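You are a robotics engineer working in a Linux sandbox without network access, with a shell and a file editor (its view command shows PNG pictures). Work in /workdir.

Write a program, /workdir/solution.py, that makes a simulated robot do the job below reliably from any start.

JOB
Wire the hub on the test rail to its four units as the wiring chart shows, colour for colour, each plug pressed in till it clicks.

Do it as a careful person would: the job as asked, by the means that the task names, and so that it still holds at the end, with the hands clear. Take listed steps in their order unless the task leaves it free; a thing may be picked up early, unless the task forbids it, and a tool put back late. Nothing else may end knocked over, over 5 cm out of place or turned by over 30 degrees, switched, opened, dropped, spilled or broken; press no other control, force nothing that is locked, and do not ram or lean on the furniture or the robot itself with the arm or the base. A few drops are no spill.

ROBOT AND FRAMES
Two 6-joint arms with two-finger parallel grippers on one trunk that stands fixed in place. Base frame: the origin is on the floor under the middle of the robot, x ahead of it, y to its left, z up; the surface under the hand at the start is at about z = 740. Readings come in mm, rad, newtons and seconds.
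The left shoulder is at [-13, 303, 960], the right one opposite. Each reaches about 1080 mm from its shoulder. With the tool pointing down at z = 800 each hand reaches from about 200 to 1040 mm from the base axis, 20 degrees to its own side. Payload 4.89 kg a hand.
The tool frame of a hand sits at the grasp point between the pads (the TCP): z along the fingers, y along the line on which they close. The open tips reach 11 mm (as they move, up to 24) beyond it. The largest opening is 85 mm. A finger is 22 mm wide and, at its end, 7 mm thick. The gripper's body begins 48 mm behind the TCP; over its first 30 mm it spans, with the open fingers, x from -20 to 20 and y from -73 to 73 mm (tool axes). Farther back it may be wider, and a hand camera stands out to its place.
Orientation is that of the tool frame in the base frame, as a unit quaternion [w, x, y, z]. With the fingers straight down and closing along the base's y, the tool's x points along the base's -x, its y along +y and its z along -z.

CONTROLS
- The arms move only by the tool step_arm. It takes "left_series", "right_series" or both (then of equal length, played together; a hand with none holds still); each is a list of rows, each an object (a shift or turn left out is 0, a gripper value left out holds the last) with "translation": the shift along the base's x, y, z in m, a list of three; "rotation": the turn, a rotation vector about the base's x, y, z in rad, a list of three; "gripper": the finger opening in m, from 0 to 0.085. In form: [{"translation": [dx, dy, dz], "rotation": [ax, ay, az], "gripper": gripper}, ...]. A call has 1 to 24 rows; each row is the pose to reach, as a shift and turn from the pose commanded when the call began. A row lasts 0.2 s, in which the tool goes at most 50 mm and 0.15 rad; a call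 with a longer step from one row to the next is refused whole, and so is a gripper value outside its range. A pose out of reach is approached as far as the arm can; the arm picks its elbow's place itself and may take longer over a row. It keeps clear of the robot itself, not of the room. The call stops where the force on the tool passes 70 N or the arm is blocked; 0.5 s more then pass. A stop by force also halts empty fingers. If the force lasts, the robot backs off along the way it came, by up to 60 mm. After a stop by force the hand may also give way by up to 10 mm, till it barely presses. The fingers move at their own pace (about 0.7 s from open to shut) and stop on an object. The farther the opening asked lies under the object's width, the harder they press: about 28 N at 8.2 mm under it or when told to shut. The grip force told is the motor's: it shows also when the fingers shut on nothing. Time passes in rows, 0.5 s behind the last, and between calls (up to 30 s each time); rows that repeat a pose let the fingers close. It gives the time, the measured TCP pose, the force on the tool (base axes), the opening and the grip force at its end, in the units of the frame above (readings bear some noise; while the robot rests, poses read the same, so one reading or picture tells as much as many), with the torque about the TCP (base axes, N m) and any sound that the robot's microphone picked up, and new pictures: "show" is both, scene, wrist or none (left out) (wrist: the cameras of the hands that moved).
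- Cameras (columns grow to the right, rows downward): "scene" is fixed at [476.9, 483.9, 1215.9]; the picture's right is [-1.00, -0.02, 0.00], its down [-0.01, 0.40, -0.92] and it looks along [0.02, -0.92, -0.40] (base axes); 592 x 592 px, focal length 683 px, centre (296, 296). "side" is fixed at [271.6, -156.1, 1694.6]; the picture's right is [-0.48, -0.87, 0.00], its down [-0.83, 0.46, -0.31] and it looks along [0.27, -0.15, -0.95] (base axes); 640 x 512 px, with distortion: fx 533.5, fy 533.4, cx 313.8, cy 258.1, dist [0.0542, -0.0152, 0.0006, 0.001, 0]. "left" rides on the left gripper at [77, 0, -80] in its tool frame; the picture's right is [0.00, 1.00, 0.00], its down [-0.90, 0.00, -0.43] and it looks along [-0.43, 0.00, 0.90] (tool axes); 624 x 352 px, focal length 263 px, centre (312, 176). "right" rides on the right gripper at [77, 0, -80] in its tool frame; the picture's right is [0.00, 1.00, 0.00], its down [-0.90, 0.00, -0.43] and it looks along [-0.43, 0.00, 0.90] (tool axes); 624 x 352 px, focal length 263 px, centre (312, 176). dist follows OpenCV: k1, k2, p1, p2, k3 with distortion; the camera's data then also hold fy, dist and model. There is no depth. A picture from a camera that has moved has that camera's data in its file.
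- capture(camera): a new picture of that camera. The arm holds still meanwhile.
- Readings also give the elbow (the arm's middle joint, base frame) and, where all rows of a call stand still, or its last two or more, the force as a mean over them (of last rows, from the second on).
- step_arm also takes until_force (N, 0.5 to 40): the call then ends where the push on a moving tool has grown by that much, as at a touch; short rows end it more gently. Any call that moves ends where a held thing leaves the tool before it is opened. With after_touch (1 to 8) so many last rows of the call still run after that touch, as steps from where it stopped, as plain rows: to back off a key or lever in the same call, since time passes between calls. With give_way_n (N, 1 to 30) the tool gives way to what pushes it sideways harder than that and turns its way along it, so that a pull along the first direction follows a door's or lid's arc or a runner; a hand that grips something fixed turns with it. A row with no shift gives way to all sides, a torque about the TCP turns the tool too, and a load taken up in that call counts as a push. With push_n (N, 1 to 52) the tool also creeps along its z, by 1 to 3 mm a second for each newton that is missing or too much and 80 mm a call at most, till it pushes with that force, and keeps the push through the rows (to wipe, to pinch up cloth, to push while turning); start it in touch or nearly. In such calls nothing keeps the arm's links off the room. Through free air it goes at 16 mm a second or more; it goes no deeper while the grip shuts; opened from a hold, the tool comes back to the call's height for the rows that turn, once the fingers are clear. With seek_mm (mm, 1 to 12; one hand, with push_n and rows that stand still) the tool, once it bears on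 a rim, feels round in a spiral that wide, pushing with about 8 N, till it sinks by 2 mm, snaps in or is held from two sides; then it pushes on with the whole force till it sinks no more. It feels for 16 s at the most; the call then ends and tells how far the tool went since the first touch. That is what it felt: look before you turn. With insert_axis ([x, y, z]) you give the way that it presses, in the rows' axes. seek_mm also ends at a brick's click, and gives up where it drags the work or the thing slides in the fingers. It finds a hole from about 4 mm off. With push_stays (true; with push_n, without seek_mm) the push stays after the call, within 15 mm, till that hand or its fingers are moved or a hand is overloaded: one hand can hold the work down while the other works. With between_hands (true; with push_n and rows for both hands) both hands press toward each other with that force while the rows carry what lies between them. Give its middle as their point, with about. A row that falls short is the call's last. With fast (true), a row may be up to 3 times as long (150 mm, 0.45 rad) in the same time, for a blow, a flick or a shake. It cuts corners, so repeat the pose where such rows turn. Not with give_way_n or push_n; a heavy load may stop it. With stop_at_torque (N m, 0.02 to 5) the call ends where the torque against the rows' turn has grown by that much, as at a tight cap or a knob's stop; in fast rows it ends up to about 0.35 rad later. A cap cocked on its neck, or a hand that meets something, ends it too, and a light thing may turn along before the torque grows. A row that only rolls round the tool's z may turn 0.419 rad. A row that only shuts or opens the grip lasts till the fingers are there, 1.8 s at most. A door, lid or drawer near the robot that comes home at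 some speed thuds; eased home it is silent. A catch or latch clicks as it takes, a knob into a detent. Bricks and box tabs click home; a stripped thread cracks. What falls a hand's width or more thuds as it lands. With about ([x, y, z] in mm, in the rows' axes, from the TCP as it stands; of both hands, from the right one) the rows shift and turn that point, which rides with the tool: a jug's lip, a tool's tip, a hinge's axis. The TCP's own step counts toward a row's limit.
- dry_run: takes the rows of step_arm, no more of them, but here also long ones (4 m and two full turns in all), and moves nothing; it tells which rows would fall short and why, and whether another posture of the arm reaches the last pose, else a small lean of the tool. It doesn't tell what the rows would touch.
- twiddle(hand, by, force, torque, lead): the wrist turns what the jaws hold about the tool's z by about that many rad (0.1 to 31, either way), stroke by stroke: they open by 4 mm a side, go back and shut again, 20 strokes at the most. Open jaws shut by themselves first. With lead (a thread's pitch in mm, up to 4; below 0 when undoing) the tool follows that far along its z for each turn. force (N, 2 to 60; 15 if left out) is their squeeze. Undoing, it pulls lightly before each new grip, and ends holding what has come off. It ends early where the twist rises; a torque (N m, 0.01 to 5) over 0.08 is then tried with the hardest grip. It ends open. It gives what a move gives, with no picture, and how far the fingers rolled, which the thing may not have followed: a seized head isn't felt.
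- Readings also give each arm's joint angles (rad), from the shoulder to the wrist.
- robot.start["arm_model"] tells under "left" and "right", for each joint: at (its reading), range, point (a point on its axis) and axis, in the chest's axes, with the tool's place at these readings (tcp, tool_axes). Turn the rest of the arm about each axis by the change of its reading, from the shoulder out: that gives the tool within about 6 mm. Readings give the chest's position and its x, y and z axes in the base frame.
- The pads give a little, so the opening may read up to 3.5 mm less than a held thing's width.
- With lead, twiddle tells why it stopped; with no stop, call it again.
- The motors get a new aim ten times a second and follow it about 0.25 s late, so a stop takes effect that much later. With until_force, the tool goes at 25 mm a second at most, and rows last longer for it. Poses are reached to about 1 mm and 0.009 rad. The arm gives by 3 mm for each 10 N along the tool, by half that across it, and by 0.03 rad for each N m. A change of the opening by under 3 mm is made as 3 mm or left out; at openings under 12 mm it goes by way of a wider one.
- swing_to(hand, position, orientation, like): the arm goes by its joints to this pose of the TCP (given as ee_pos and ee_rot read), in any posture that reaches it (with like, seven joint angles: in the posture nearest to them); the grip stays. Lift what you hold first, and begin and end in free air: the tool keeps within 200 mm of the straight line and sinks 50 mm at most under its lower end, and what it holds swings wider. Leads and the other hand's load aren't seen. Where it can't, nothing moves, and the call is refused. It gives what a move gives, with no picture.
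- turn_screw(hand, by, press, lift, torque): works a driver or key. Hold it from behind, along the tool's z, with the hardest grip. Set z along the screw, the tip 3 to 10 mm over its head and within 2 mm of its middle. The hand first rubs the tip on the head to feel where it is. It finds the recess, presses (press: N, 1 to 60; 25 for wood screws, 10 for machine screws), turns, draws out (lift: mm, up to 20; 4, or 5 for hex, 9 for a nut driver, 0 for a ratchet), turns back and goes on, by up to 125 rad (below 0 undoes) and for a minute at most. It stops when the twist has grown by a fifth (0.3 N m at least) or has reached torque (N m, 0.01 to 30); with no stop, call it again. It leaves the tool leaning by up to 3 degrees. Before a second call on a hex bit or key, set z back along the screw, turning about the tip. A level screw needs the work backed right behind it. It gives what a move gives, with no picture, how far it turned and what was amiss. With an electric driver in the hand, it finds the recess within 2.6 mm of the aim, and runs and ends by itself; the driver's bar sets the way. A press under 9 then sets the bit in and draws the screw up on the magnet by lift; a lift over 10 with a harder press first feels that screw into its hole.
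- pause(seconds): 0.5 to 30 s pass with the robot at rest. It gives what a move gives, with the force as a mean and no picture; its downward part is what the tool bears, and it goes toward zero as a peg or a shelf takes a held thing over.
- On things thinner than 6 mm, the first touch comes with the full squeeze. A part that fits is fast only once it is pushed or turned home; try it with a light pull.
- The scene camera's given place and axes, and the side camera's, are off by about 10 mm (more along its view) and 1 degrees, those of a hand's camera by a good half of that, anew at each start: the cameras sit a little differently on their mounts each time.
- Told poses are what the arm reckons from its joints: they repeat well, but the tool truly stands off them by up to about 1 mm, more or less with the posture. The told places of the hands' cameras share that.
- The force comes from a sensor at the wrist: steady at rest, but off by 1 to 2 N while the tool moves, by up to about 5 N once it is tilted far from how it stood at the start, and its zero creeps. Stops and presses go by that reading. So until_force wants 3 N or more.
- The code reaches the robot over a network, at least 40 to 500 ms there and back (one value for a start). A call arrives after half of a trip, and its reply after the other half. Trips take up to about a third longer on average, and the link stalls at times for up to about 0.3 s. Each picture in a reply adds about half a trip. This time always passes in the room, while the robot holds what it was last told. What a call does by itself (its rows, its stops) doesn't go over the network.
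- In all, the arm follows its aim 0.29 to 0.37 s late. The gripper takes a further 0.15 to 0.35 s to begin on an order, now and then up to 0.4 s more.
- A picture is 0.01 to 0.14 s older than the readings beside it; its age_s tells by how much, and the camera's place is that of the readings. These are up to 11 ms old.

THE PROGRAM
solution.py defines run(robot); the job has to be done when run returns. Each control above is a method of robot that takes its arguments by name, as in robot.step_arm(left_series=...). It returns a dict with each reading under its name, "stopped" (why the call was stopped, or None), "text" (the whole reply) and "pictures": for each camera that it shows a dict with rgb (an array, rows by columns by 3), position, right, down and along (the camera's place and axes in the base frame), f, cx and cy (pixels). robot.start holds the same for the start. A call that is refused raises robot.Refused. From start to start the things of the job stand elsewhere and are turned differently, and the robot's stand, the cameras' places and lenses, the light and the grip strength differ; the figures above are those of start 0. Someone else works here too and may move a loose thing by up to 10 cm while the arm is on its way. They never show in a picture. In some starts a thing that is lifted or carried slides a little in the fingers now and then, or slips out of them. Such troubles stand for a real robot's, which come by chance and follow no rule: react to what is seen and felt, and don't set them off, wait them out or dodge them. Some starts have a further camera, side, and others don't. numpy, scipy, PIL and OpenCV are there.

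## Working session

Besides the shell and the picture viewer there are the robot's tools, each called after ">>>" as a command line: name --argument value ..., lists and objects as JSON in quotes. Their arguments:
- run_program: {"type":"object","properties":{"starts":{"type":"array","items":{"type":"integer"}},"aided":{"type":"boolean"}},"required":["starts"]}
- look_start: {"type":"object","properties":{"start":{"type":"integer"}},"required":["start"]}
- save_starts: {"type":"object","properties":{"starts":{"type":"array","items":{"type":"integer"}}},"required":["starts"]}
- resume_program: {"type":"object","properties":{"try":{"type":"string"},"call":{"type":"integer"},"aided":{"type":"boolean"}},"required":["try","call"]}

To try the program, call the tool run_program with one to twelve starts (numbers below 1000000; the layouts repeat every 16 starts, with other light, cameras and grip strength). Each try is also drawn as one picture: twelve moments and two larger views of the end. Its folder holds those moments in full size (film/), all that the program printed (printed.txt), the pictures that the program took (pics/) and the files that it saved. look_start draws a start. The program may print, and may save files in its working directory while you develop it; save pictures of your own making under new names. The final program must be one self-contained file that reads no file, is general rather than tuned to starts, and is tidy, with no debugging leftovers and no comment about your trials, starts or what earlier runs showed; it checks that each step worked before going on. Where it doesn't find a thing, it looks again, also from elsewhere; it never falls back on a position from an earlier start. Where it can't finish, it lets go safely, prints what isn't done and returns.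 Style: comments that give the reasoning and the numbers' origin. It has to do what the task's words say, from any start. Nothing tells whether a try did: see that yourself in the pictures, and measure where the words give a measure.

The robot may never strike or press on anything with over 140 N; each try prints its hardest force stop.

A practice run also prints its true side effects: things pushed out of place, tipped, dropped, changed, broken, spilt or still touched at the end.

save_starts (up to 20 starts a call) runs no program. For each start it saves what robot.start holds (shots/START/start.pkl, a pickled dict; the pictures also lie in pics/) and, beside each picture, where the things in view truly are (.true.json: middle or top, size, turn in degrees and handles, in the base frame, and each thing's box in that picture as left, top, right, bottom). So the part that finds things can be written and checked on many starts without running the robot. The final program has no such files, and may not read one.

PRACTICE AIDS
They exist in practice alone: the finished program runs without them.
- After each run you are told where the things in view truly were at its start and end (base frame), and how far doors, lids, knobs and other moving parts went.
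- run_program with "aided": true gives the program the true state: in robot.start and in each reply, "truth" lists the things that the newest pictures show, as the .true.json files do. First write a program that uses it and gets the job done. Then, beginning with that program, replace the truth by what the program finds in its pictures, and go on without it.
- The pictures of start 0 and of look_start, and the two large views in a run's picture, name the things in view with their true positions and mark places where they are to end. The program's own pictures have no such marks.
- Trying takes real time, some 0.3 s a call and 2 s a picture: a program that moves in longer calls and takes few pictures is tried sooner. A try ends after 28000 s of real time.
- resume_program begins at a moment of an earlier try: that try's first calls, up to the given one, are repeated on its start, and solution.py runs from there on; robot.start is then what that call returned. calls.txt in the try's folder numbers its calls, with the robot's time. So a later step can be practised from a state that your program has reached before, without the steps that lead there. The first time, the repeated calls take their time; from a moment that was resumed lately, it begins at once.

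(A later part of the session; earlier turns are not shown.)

View /workdir/v/all_side.png

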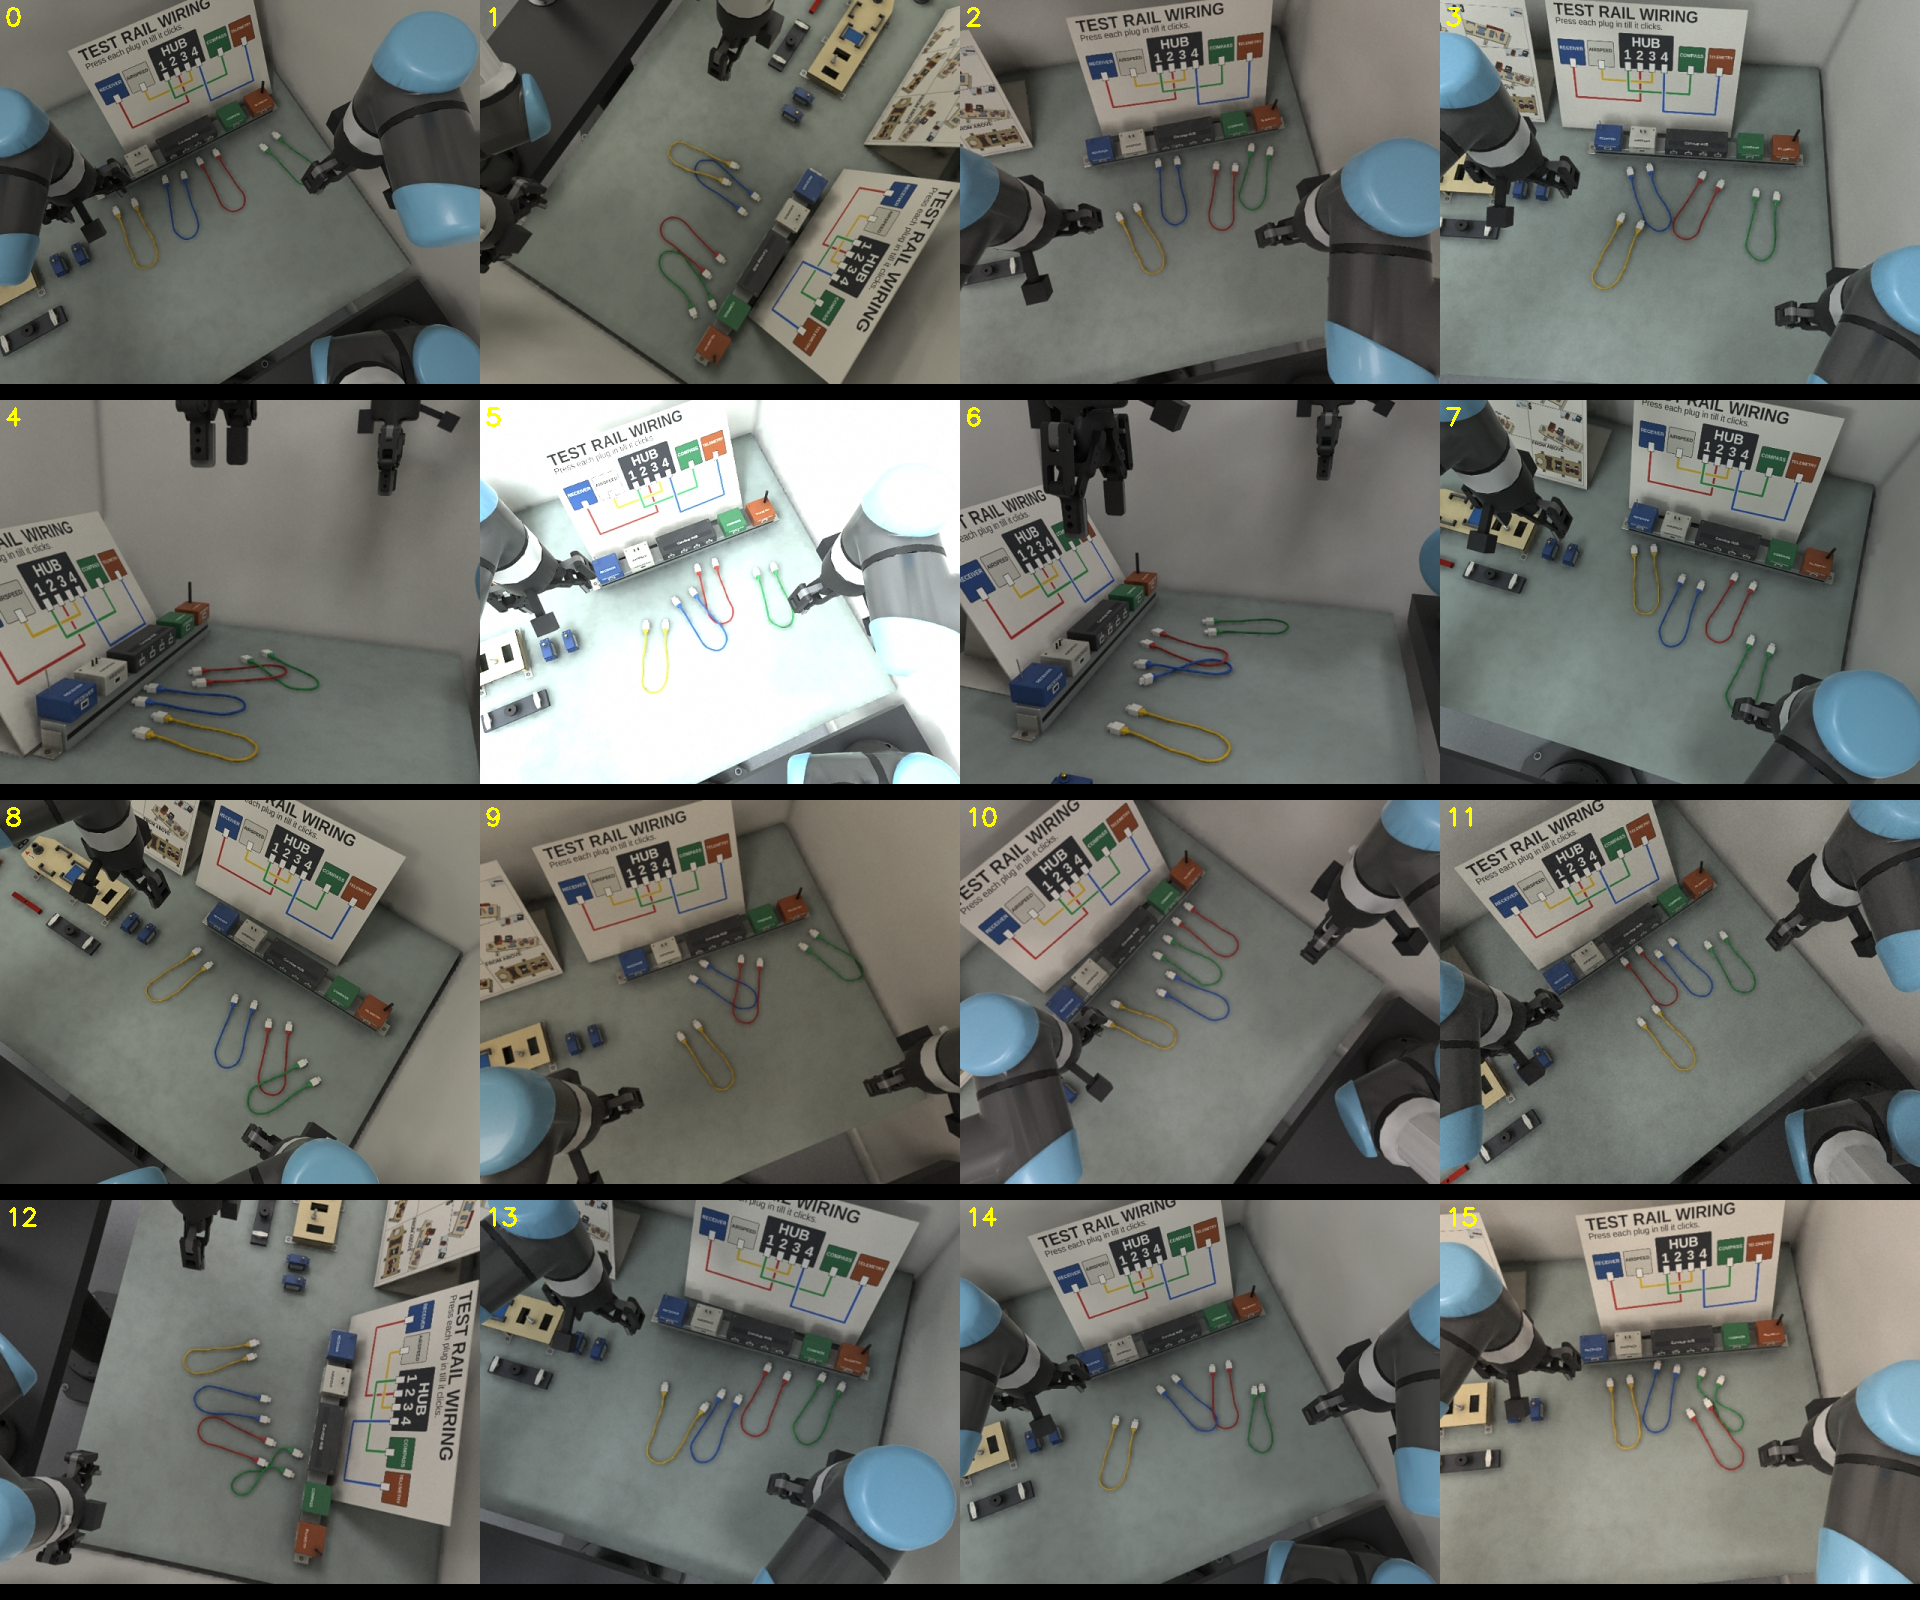

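View /workdir/v/all_scene.png

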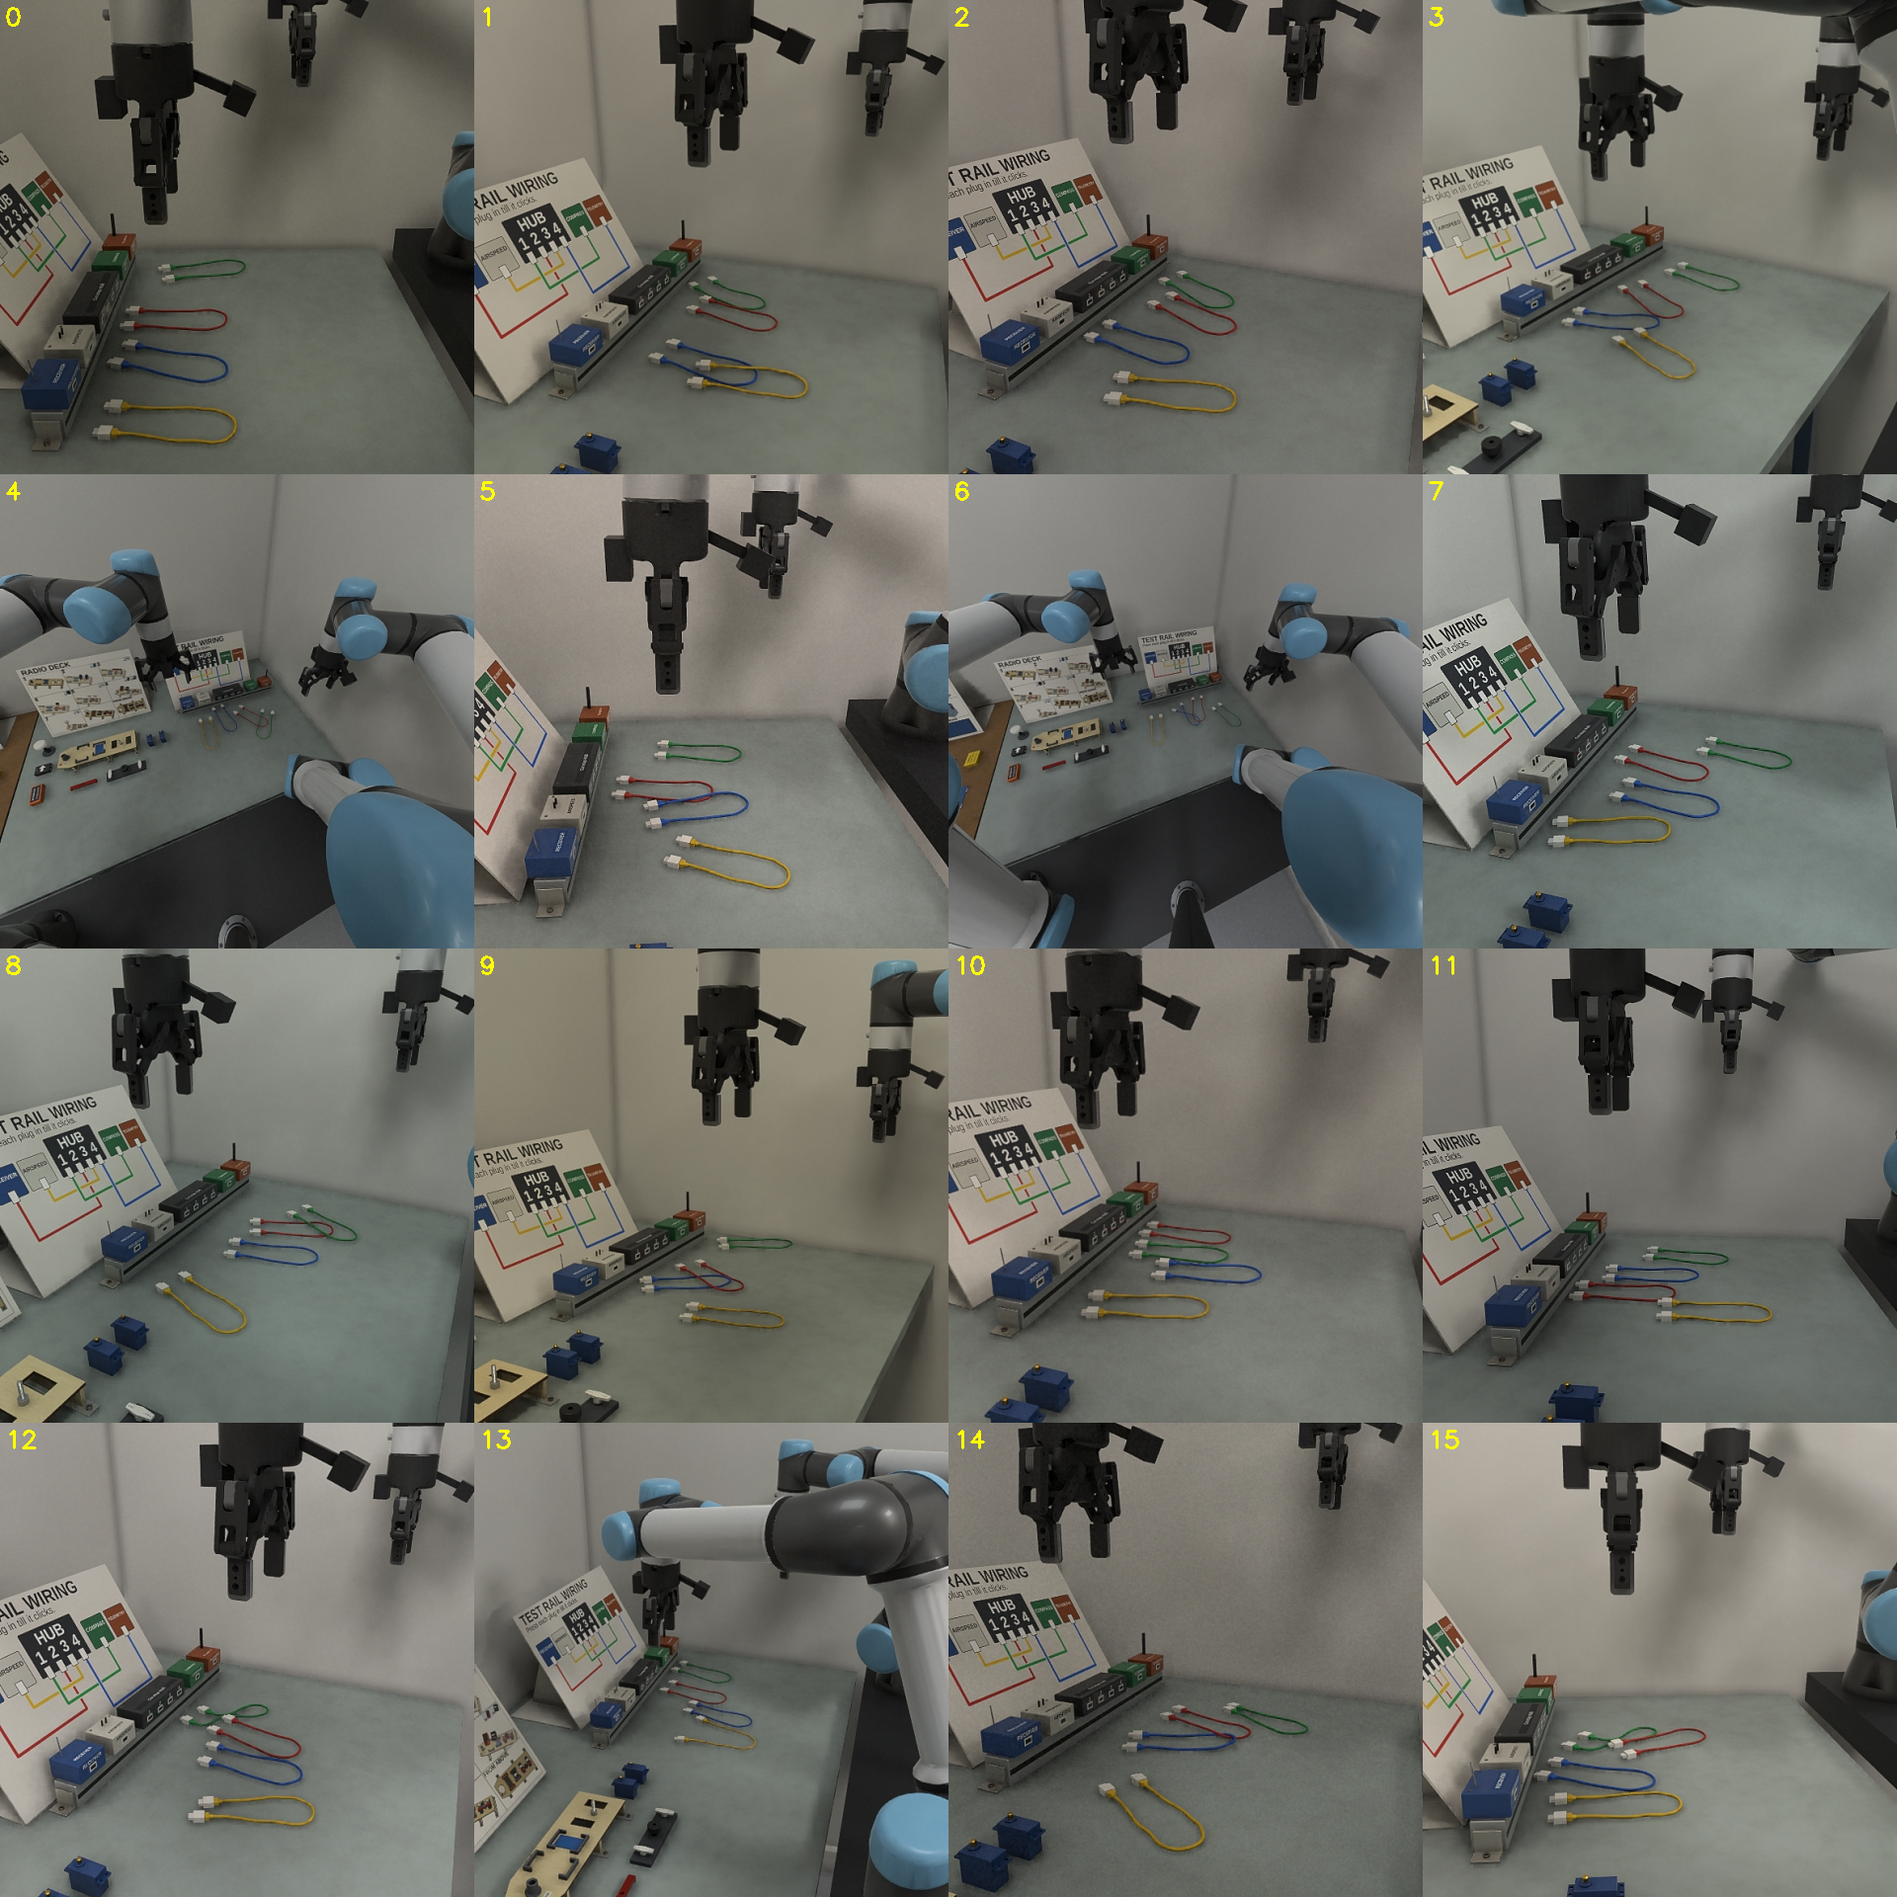

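```bash
cd /workdir; python3 -c "
import pickle,numpy as np,cv2,json
def crop(s,cam,x0,y0,x1,y1,k):
    d=pickle.load(open(f'shots/{s}/start.pkl','rb'))
    im=d['pictures'][cam]['rgb'][y0:y1,x0:x1]
    return cv2.resize(im,None,fx=k,fy=k,interpolation=cv2.INTER_CUBIC)
a=crop(3,'side',140,0,500,300,3)
b=crop(4,'side',20,200,380,500,3)
cv2.imwrite('v/a.png',np.vstack([a,b])[...,::-1])
names=set()
for s in range(16):
    th={}
    for cam in ['scene','side','left','right']:
        for t in json.load(open(f'shots/{s}/pics/000_{cam}.true.json'))['things']:
            names.add(t['name'])
            th[(t['name'],tuple(t['centre']))]=t
    print(s,' | '.join(f\"{k[0][0]} {k[1][0]:.0f},{k[1][1]:.0f},{k[1][2]:.0f} y{t['yaw']:.0f} t{t['tilt']}\" for k,t in sorted(th.items()) if 'lead plug' in k[0]), [k[1] for k in th if k[0]=='tail servo'])
print(names)
"
```

```text
0 b 648,-221,745 y-105 t90 | b 661,-174,745 y-105 t90 | g 616,-438,745 y-73 t90 | g 629,-484,745 y-73 t90 | r 663,-322,745 y-90 t90 | r 663,-274,745 y-90 t90 | y 644,-82,745 y-93 t90 | y 646,-34,745 y-93 t90 [(587.0, 78.0, 762.0), (587.0, 130.0, 762.0)]
1 b 612,-190,745 y-96 t90 | b 620,-142,745 y-97 t90 | g 641,-448,745 y-125 t90 | g 668,-409,745 y-125 t90 | r 621,-360,745 y-99 t90 | r 628,-312,745 y-99 t90 | y 535,-106,745 y-79 t90 | y 540,-151,745 y-79 t87 [(587.0, 78.0, 762.0), (587.0, 130.0, 762.0)]
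2 b 664,-240,745 y-94 t90 | b 667,-193,745 y-94 t90 | g 641,-476,745 y-113 t90 | g 660,-432,745 y-113 t90 | r 617,-380,745 y-107 t90 | r 631,-334,745 y-107 t90 | y 551,-76,745 y-73 t90 | y 565,-121,745 y-73 t90 [(587.0, 78.0, 762.0), (587.0, 130.0, 762.0)]
3 b 752,-117,745 y-74 t90 | b 765,-163,745 y-74 t90 | g 711,-465,745 y-96 t90 | g 716,-417,745 y-96 t90 | r 734,-333,745 y-114 t90 | r 753,-289,745 y-114 t90 | y 619,-153,745 y-108 t90 | y 633,-108,745 y-108 t90 [(687.0, 78.0, 762.0), (687.0, 130.0, 762.0)]
4 b 668,-179,745 y-83 t90 | b 674,-227,745 y-83 t90 | g 539,-437,745 y-126 t90 | g 567,-396,745 y-124 t88 | r 607,-273,745 y-57 t90 | r 633,-314,745 y-57 t90 | y 617,-147,745 y-94 t90 | y 620,-99,745 y-94 t90 [(587.0, 78.0, 762.0), (587.0, 130.0, 762.0)]
5 b 586,-189,745 y-77 t90 | b 593,-237,745 y-77 t87 | g 575,-456,745 y-96 t90 | g 580,-408,745 y-96 t90 | r 645,-320,745 y-97 t90 | r 649,-272,745 y-99 t90 | y 540,-142,745 y-111 t90 | y 557,-97,745 y-111 t90 [(587.0, 78.0, 762.0), (587.0, 130.0, 762.0)]
6 b 595,-187,749 y172 t95 | b 623,-235,746 y-93 t83 | g 535,-387,745 y-71 t90 | g 551,-432,745 y-71 t90 | r 636,-357,745 y-111 t90 | r 640,-308,745 y-110 t90 | y 585,-108,745 y-100 t90 | y 594,-61,745 y-100 t90 [(587.0, 78.0, 762.0), (587.0, 130.0, 762.0)]
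7 b 655,-238,745 y-94 t90 | b 659,-190,745 y-94 t90 | g 556,-428,745 y-96 t90 | g 561,-380,745 y-96 t90 | r 689,-355,745 y-102 t90 | r 699,-308,745 y-102 t90 | y 697,-59,745 y-69 t90 | y 714,-104,745 y-69 t90 [(637.0, 78.0, 762.0), (637.0, 130.0, 762.0)]
8 b 573,-194,745 y-74 t90 | b 587,-240,745 y-74 t90 | g 517,-452,745 y-117 t90 | g 535,-407,745 y-117 t88 | r 569,-295,745 y-65 t90 | r 590,-338,745 y-64 t90 | y 608,-91,745 y-107 t90 | y 622,-45,745 y-107 t90 [(587.0, 78.0, 762.0), (587.0, 130.0, 762.0)]
9 b 743,-188,745 y-53 t90 | b 771,-227,745 y-52 t90 | g 724,-479,745 y-59 t90 | g 749,-520,745 y-59 t90 | r 723,-356,745 y-115 t90 | r 749,-315,745 y-117 t88 | y 616,-109,745 y-74 t90 | y 629,-155,745 y-74 t90 [(687.0, 78.0, 762.0), (687.0, 130.0, 762.0)]
10 b 577,-226,745 y-76 t90 | b 588,-273,745 y-76 t90 | g 644,-289,745 y-79 t90 | g 653,-336,745 y-79 t90 | r 666,-384,745 y-87 t90 | r 669,-432,745 y-87 t90 | y 626,-91,745 y-72 t90 | y 640,-137,745 y-72 t90 [(587.0, 78.0, 762.0), (587.0, 130.0, 762.0)]
11 b 635,-293,745 y-85 t90 | b 640,-341,745 y-85 t90 | g 576,-457,745 y-94 t90 | g 579,-409,745 y-94 t90 | r 670,-212,745 y-86 t90 | r 674,-260,745 y-86 t90 | y 519,-156,745 y-85 t90 | y 523,-204,745 y-85 t90 [(587.0, 78.0, 762.0), (587.0, 130.0, 762.0)]
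12 b 623,-203,745 y-90 t90 | b 630,-249,745 y-90 t90 | g 704,-355,745 y-103 t90 | g 715,-308,745 y-103 t90 | r 643,-343,745 y-100 t90 | r 652,-296,745 y-100 t90 | y 572,-81,745 y-66 t90 | y 574,-114,745 y-60 t90 [(637.0, 78.0, 762.0), (637.0, 130.0, 762.0)]
13 b 567,-262,745 y-101 t90 | b 568,-222,745 y-100 t90 | g 663,-478,745 y-101 t90 | g 672,-431,745 y-101 t90 | r 652,-354,745 y-99 t90 | r 659,-306,745 y-99 t90 | y 528,-194,745 y-109 t90 | y 547,-94,745 y-79 t90 [(587.0, 78.0, 762.0), (587.0, 130.0, 762.0)]
14 b 600,-197,745 y-68 t90 | b 614,-243,745 y-67 t90 | g 509,-433,745 y-107 t90 | g 511,-413,745 y-117 t90 | r 599,-381,745 y-107 t90 | r 604,-338,745 y-110 t87 | y 540,-106,745 y-122 t90 | y 566,-65,745 y-122 t90 [(587.0, 78.0, 762.0), (587.0, 130.0, 762.0)]
15 b 661,-252,745 y-107 t90 | b 675,-206,745 y-107 t90 | g 623,-353,745 y-120 t90 | g 647,-312,745 y-120 t90 | r 548,-275,745 y-64 t90 | r 569,-318,745 y-64 t90 | y 640,-91,745 y-85 t90 | y 644,-139,745 y-85 t90 [(587.0, 78.0, 762.0), (587.0, 130.0, 762.0)]
{'tail servo', 'yellow signal lead', 'red signal lead', 'blue lead plug', 'red lead plug', 'blue signal lead', 'green signal lead', 'thumb nut', 'green lead plug', 'yellow lead plug', 'servo arm'}
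```

View /workdir/v/a.png

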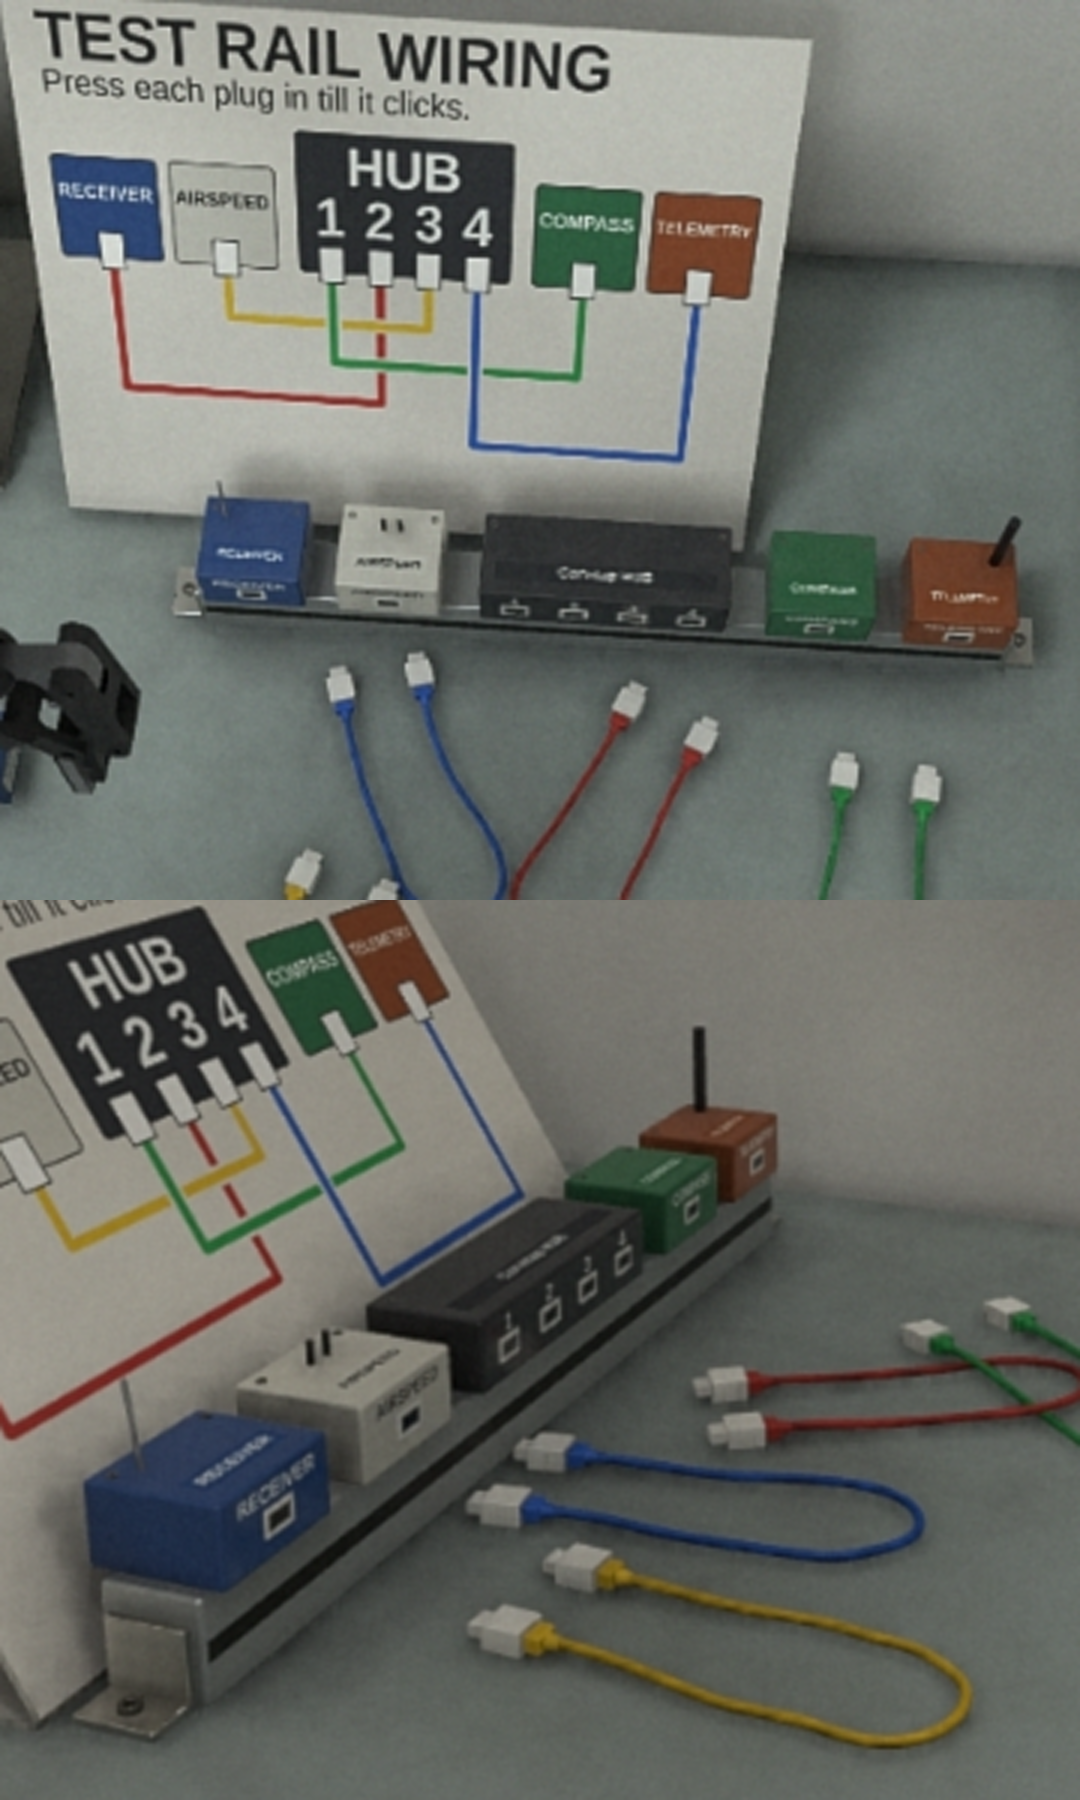

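```bash
cd /workdir; cat > solution.py <<'EOF'
import numpy as np, pickle
from scipy.spatial.transform import Rotation as Rot
def qR(q): return Rot.from_quat([q[1],q[2],q[3],q[0]]).as_matrix()
DOWN=np.diag([-1.,1,-1])
def pose(yaw=0,pitch=0):
    return Rot.from_euler('z',yaw,degrees=True).as_matrix()@Rot.from_euler('y',-pitch,degrees=True).as_matrix()@DOWN
class Arm:
    def __init__(s,robot,h):
        s.robot=robot;s.h=h;s.p=np.array(robot.start[h+'_ee_pos']);s.R=qR(robot.start[h+'_ee_rot'])
    def go(s,p,R=None,grip=None,hold=2,**kw):
        p=np.array(p,float);R=s.R if R is None else R
        d=p-s.p;w=Rot.from_matrix(R@s.R.T).as_rotvec()
        n=int(max(1,np.ceil(np.linalg.norm(d)/40),np.ceil(np.linalg.norm(w)/.12)))
        rows=[{'translation':list(d*min(i+1,n)/n/1000),'rotation':list(w*min(i+1,n)/n)} for i in range(n+hold)]
        if grip is not None:
            for r in rows:r['gripper']=grip/1000
        r=s.robot.step_arm(**{s.h+'_series':rows},**kw)
        s.p=p;s.R=R
        print(r['text'])
        return r
def run(robot):
    L=Arm(robot,'left');A=Arm(robot,'right')
    L.go([450,250,1100])
    out=[]
    for p,yaw,pitch in [([620,-270,950],0,0),([640,-270,850],0,0),([640,-270,830],0,25),([650,-270,800],0,35),([650,-160,800],0,35),([650,-380,800],0,35),([655,-274,790],0,0)]:
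        r=A.go(p,pose(yaw,pitch),show='wrist')
        out.append(r)
    r=A.go([655,-274,790],grip=15,hold=5,show='both');out.append(r)
    pickle.dump(out,open('out.pkl','wb'))
EOF
```

```text
(no output)
```

>>> run_program --starts '[0]' --aided true

```text
start 0: the program ran to its end; ended at 21 s after 9 calls; force stops 0; side effects: none; picture: runs/002_start0/film.png
truly, at the start (base frame, mm): red signal lead middle [569.0, -298.0, 743.0]; red lead plug middle [663.0, -274.0, 745.0], turned -90.0 degrees; red lead plug middle [663.0, -322.0, 745.0], turned -90.0 degrees; yellow signal lead middle [551.0, -53.0, 743.0]; yellow lead plug middle [646.0, -34.0, 745.0], turned -93.0 degrees; yellow lead plug middle [644.0, -82.0, 745.0], turned -93.0 degrees; green signal lead middle [533.0, -487.0, 743.0]; green lead plug middle [616.0, -438.0, 745.0], turned -73.0 degrees; green lead plug middle [629.0, -484.0, 745.0], turned -73.0 degrees; blue signal lead middle [564.0, -174.0, 743.0]; blue lead plug middle [661.0, -174.0, 745.0], turned -105.0 degrees; blue lead plug middle [648.0, -221.0, 745.0], turned -105.0 degrees; tail servo middle [587.0, 78.0, 762.0], turned 0.0 degrees; tail servo middle [587.0, 130.0, 762.0], turned 0.0 degrees; servo arm middle [487.0, 181.0, 759.0], turned -90.0 degrees; thumb nut middle [487.0, 235.0, 764.0], turned -90.0 degrees
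truly, at the end (base frame, mm): red signal lead middle [569.0, -298.0, 743.0]; red lead plug middle [663.0, -274.0, 745.0], turned -90.0 degrees; red lead plug middle [663.0, -322.0, 745.0], turned -90.0 degrees; yellow signal lead middle [551.0, -53.0, 743.0]; yellow lead plug middle [646.0, -34.0, 745.0], turned -93.0 degrees; yellow lead plug middle [644.0, -82.0, 745.0], turned -93.0 degrees; green signal lead middle [533.0, -487.0, 743.0]; green lead plug middle [616.0, -438.0, 745.0], turned -73.0 degrees; green lead plug middle [629.0, -484.0, 745.0], turned -73.0 degrees; blue signal lead middle [564.0, -174.0, 743.0]; blue lead plug middle [661.0, -174.0, 745.0], turned -105.0 degrees; blue lead plug middle [648.0, -221.0, 745.0], turned -105.0 degrees; wiring chart middle [845.0, -331.0, 873.0], turned -91.0 degrees; thumb nut middle [487.0, 235.0, 764.0], turned -90.0 degrees; servo arm middle [487.0, 289.0, 759.0], turned -90.0 degrees; servo arm middle [487.0, 181.0, 759.0], turned -90.0 degrees
e_s: 15.8
left_ee_pos: [449.9, 249.4, 1099.9]
left_ee_rot: [0.0, 0.0, 1.0, 0.0]
left_ft_force: [0.1, 0.2, 0.0]
left_mean force: [0.02, 0.13, -0.15]
left_torque: [-0.01, 0.04, -0.01]
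left_grip_width: 85.2
left_gripper_force: 0.1
left_joint angles: [0.093, -0.206, 0.0, 1.864, 1.658, 1.571, 0.093]
left_elbow: [-27.1, 420.8, 1375.9]
right_ee_pos: [649.6, -380.2, 800.4]
right_ee_rot: [0.302, -0.001, 0.953, 0.0]
right_ft_force: [-1.3, 1.2, 0.5]
right_mean force: [-1.2, 0.54, 0.64]
right_torque: [-0.2, -0.09, -0.14]
right_grip_width: 85.2
right_gripper_force: 0.0
right_joint angles: [-0.213, 0.579, 0.0, 2.26, 3.444, 1.449, -0.176]
right_elbow: [289.1, -462.0, 1316.0]
right joints allow a turn about the tool's z of: [3.142, -2.793]
chest position: [-0.0, 0.1, 960.0]
chest axes: [[1.0, 0.0, 0.0], [0.0, 1.0, 0.0], [0.0, 0.0, 1.0]]
time_s: 18.2
left_ee_pos: [449.9, 249.5, 1099.9]
left_ee_rot: [0.0, 0.0, 1.0, 0.0]
left_ft_force: [0.2, -0.1, 0.0]
left_mean force: [0.06, 0.02, -0.08]
left_torque: [0.01, 0.06, 0.0]
left_grip_width: 85.2
left_gripper_force: 0.0
left_joint angles: [0.093, -0.206, 0.0, 1.864, 1.658, 1.571, 0.093]
left_elbow: [-27.1, 420.8, 1375.9]
right_ee_pos: [654.7, -274.6, 790.0]
right_ee_rot: [0.0, 0.001, 1.0, 0.0]
right_ft_force: [-0.3, -0.3, -0.2]
right_mean force: [-0.49, -0.03, -0.46]
right_torque: [0.04, -0.04, 0.0]
right_grip_width: 85.2
right_gripper_force: 0.0
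right_joint angles: [0.019, 0.569, 0.0, 1.819, 2.389, 1.571, 0.021]
right_elbow: [289.2, -409.1, 1318.0]
right joints allow a turn about the tool's z of: [2.967, -2.967]
chest position: [-0.0, 0.1, 960.0]
chest axes: [[1.0, 0.0, 0.0], [0.0, 1.0, 0.0], [0.0, 0.0, 1.0]]
time_s: 21.1
left_ee_pos: [449.9, 249.5, 1099.9]
left_ee_rot: [0.0, 0.0, 1.0, 0.0]
left_ft_force: [-0.1, 0.1, -0.1]
left_mean force: [0.08, 0.07, -0.07]
left_torque: [-0.03, 0.02, -0.01]
left_grip_width: 85.2
left_gripper_force: 0.0
left_joint angles: [0.093, -0.206, 0.0, 1.864, 1.658, 1.571, 0.093]
left_elbow: [-27.1, 420.8, 1375.9]
right_ee_pos: [654.6, -274.5, 790.1]
right_ee_rot: [0.001, 0.001, 1.0, 0.0]
right_ft_force: [-0.2, -0.2, -0.1]
right_mean force: [-0.15, -0.3, -0.24]
right_torque: [0.04, -0.02, 0.0]
right_grip_width: 14.8
right_gripper_force: 0.0
right_joint angles: [0.019, 0.569, 0.0, 1.819, 2.389, 1.571, 0.021]
right_elbow: [289.0, -408.1, 1318.0]
right joints allow a turn about the tool's z of: [2.967, -2.967]
chest position: [-0.0, 0.1, 960.0]
chest axes: [[1.0, 0.0, 0.0], [0.0, 1.0, 0.0], [0.0, 0.0, 1.0]]
```

```bash
cd /workdir; ls -R runs/002_start0 | head -60; cat runs/002_start0/calls.txt | cut -c1-200; python3 -c "
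import pickle,numpy as np,cv2
o=pickle.load(open('runs/002_start0/out.pkl','rb'))
ims=[cv2.resize(r['pictures']['right']['rgb'],None,fx=1.5,fy=1.5,interpolation=cv2.INTER_CUBIC) for r in o]
cv2.imwrite('v/a.png',np.vstack([np.hstack(ims[i*2:i*2+2]) for i in range(4)])[...,::-1])
print(o[0].keys()); print(o[1]['truth'])
"
```

```text
runs/002_start0:
calls.txt
film
film.png
out.pkl
pics
printed.txt
solution.py

runs/002_start0/film:
00_0s.png
01_0s.png
02_6s.png
03_6s.png
04_12s.png
05_12s.png
06_18s.png
07_18s.png
08_21s.png
09_21s.png
10_21s.png
11_21s.png

runs/002_start0/pics:
000_left.json
000_left.png
000_right.json
000_right.png
000_scene.json
000_scene.png
000_side.json
000_side.png
002_right.json
002_right.png
004_right.json
004_right.png
005_right.json
005_right.png
006_right.json
006_right.png
008_right.json
008_right.png
009_right.json
009_right.png
010_right.json
010_right.png
012_right.json
012_right.png
012_scene.json
012_scene.png
1 3.0 s step_arm
2 6.0 s step_arm
3 7.8 s step_arm
4 9.9 s step_arm
5 11.5 s step_arm
6 13.3 s step_arm
7 15.8 s step_arm
8 18.2 s step_arm
9 21.1 s step_arm
dict_keys(['stopped', 'text', 'time_s', 'left_ee_pos', 'left_ee_rot', 'left_ft_force', 'left_mean force', 'left_torque', 'left_grip_width', 'left_gripper_force', 'left_joint angles', 'left_elbow', 'right_ee_pos', 'right_ee_rot', 'right_ft_force', 'right_mean force', 'right_torque', 'right_grip_width', 'right_gripper_force', 'right_joint angles', 'right_elbow', "right joints allow a turn about the tool's z of", 'chest position', 'chest axes', 'truth', 'pictures'])
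[{'name': 'red signal lead', 'centre': [569.0, -298.0, 743.0], 'corners': [[512.0, -278.0, 742.0], [512.0, -319.0, 742.0], [645.0, -322.0, 745.0], [645.0, -274.0, 745.0]], 'top_z': 745.0}, {'name': 'red lead plug', 'centre': [663.0, -274.0, 745.0], 'size': [15.0, 10.0, 30.0], 'yaw': -90.0, 'tilt': 90, 'foot_top_z': [740.0, 750.0]}, {'name': 'red lead plug', 'centre': [663.0, -322.0, 745.0], 'size': [15.0, 10.0, 30.0], 'yaw': -90.0, 'tilt': 90, 'foot_top_z': [740.0, 750.0]}, {'name': 'yellow signal lead', 'centre': [551.0, -53.0, 743.0], 'corners': [[492.0, -66.0, 742.0], [626.0, -81.0, 745.0], [628.0, -33.0, 745.0], [495.0, -28.0, 742.0]], 'top_z': 745.0}, {'name': 'yellow lead plug', 'centre': [646.0, -34.0, 745.0], 'size': [15.0, 10.0, 30.0], 'yaw': -93.0, 'tilt': 90, 'foot_top_z': [740.0, 750.0]}, {'name': 'yellow lead plug', 'centre': [644.0, -82.0, 745.0], 'size': [15.0, 10.0, 30.0], 'yaw': -93.0, 'tilt': 90, 'foot_top_z': [740.0, 750.0]}, {'name': 'green signal lead', 'centre': [533.0, -487.0, 743.0], 'corners': [[482.0, -473.0, 742.0], [482.0, -518.0, 742.0], [612.0, -489.0, 745.0], [599.0, -443.0, 745.0]], 'top_z': 745.0}, {'name': 'green lead plug', 'centre': [616.0, -438.0, 745.0], 'size': [15.0, 10.0, 30.0], 'yaw': -73.0, 'tilt': 90, 'foot_top_z': [740.0, 750.0]}, {'name': 'green lead plug', 'centre': [629.0, -484.0, 745.0], 'size': [15.0, 10.0, 30.0], 'yaw': -73.0, 'tilt': 90, 'foot_top_z': [740.0, 750.0]}, {'name': 'blue signal lead', 'centre': [564.0, -174.0, 743.0], 'corners': [[504.0, -179.0, 742.0], [631.0, -216.0, 745.0], [643.0, -170.0, 745.0], [512.0, -143.0, 742.0]], 'top_z': 745.0}, {'name': 'blue lead plug', 'centre': [661.0, -174.0, 745.0], 'size': [15.0, 10.0, 30.0], 'yaw': -105.0, 'tilt': 90, 'foot_top_z': [740.0, 750.0]}, {'name': 'blue lead plug',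 'centre': [648.0, -221.0, 745.0], 'size': [15.0, 10.0, 30.0], 'yaw': -105.0, 'tilt': 90, 'foot_top_z': [740.0, 750.0]}, {'name': 'wiring chart', 'centre': [845.0, -331.0, 873.0], 'size': [420.0, 193.0, 265.0], 'yaw': -91.0, 'tilt': 0, 'foot_top_z': [740.0, 1005.0]}, {'name': 'thumb nut', 'centre': [487.0, 235.0, 764.0], 'size': [25.0, 25.0, 20.0], 'yaw': -90.0, 'tilt': 0, 'foot_top_z': [754.0, 774.0]}, {'name': 'servo arm', 'centre': [487.0, 289.0, 759.0], 'size': [12.0, 36.0, 10.0], 'yaw': -90.0, 'tilt': 0, 'foot_top_z': [754.0, 764.0]}, {'name': 'servo arm', 'centre': [487.0, 181.0, 759.0], 'size': [12.0, 36.0, 10.0], 'yaw': -90.0, 'tilt': 0, 'foot_top_z': [754.0, 764.0]}]
```

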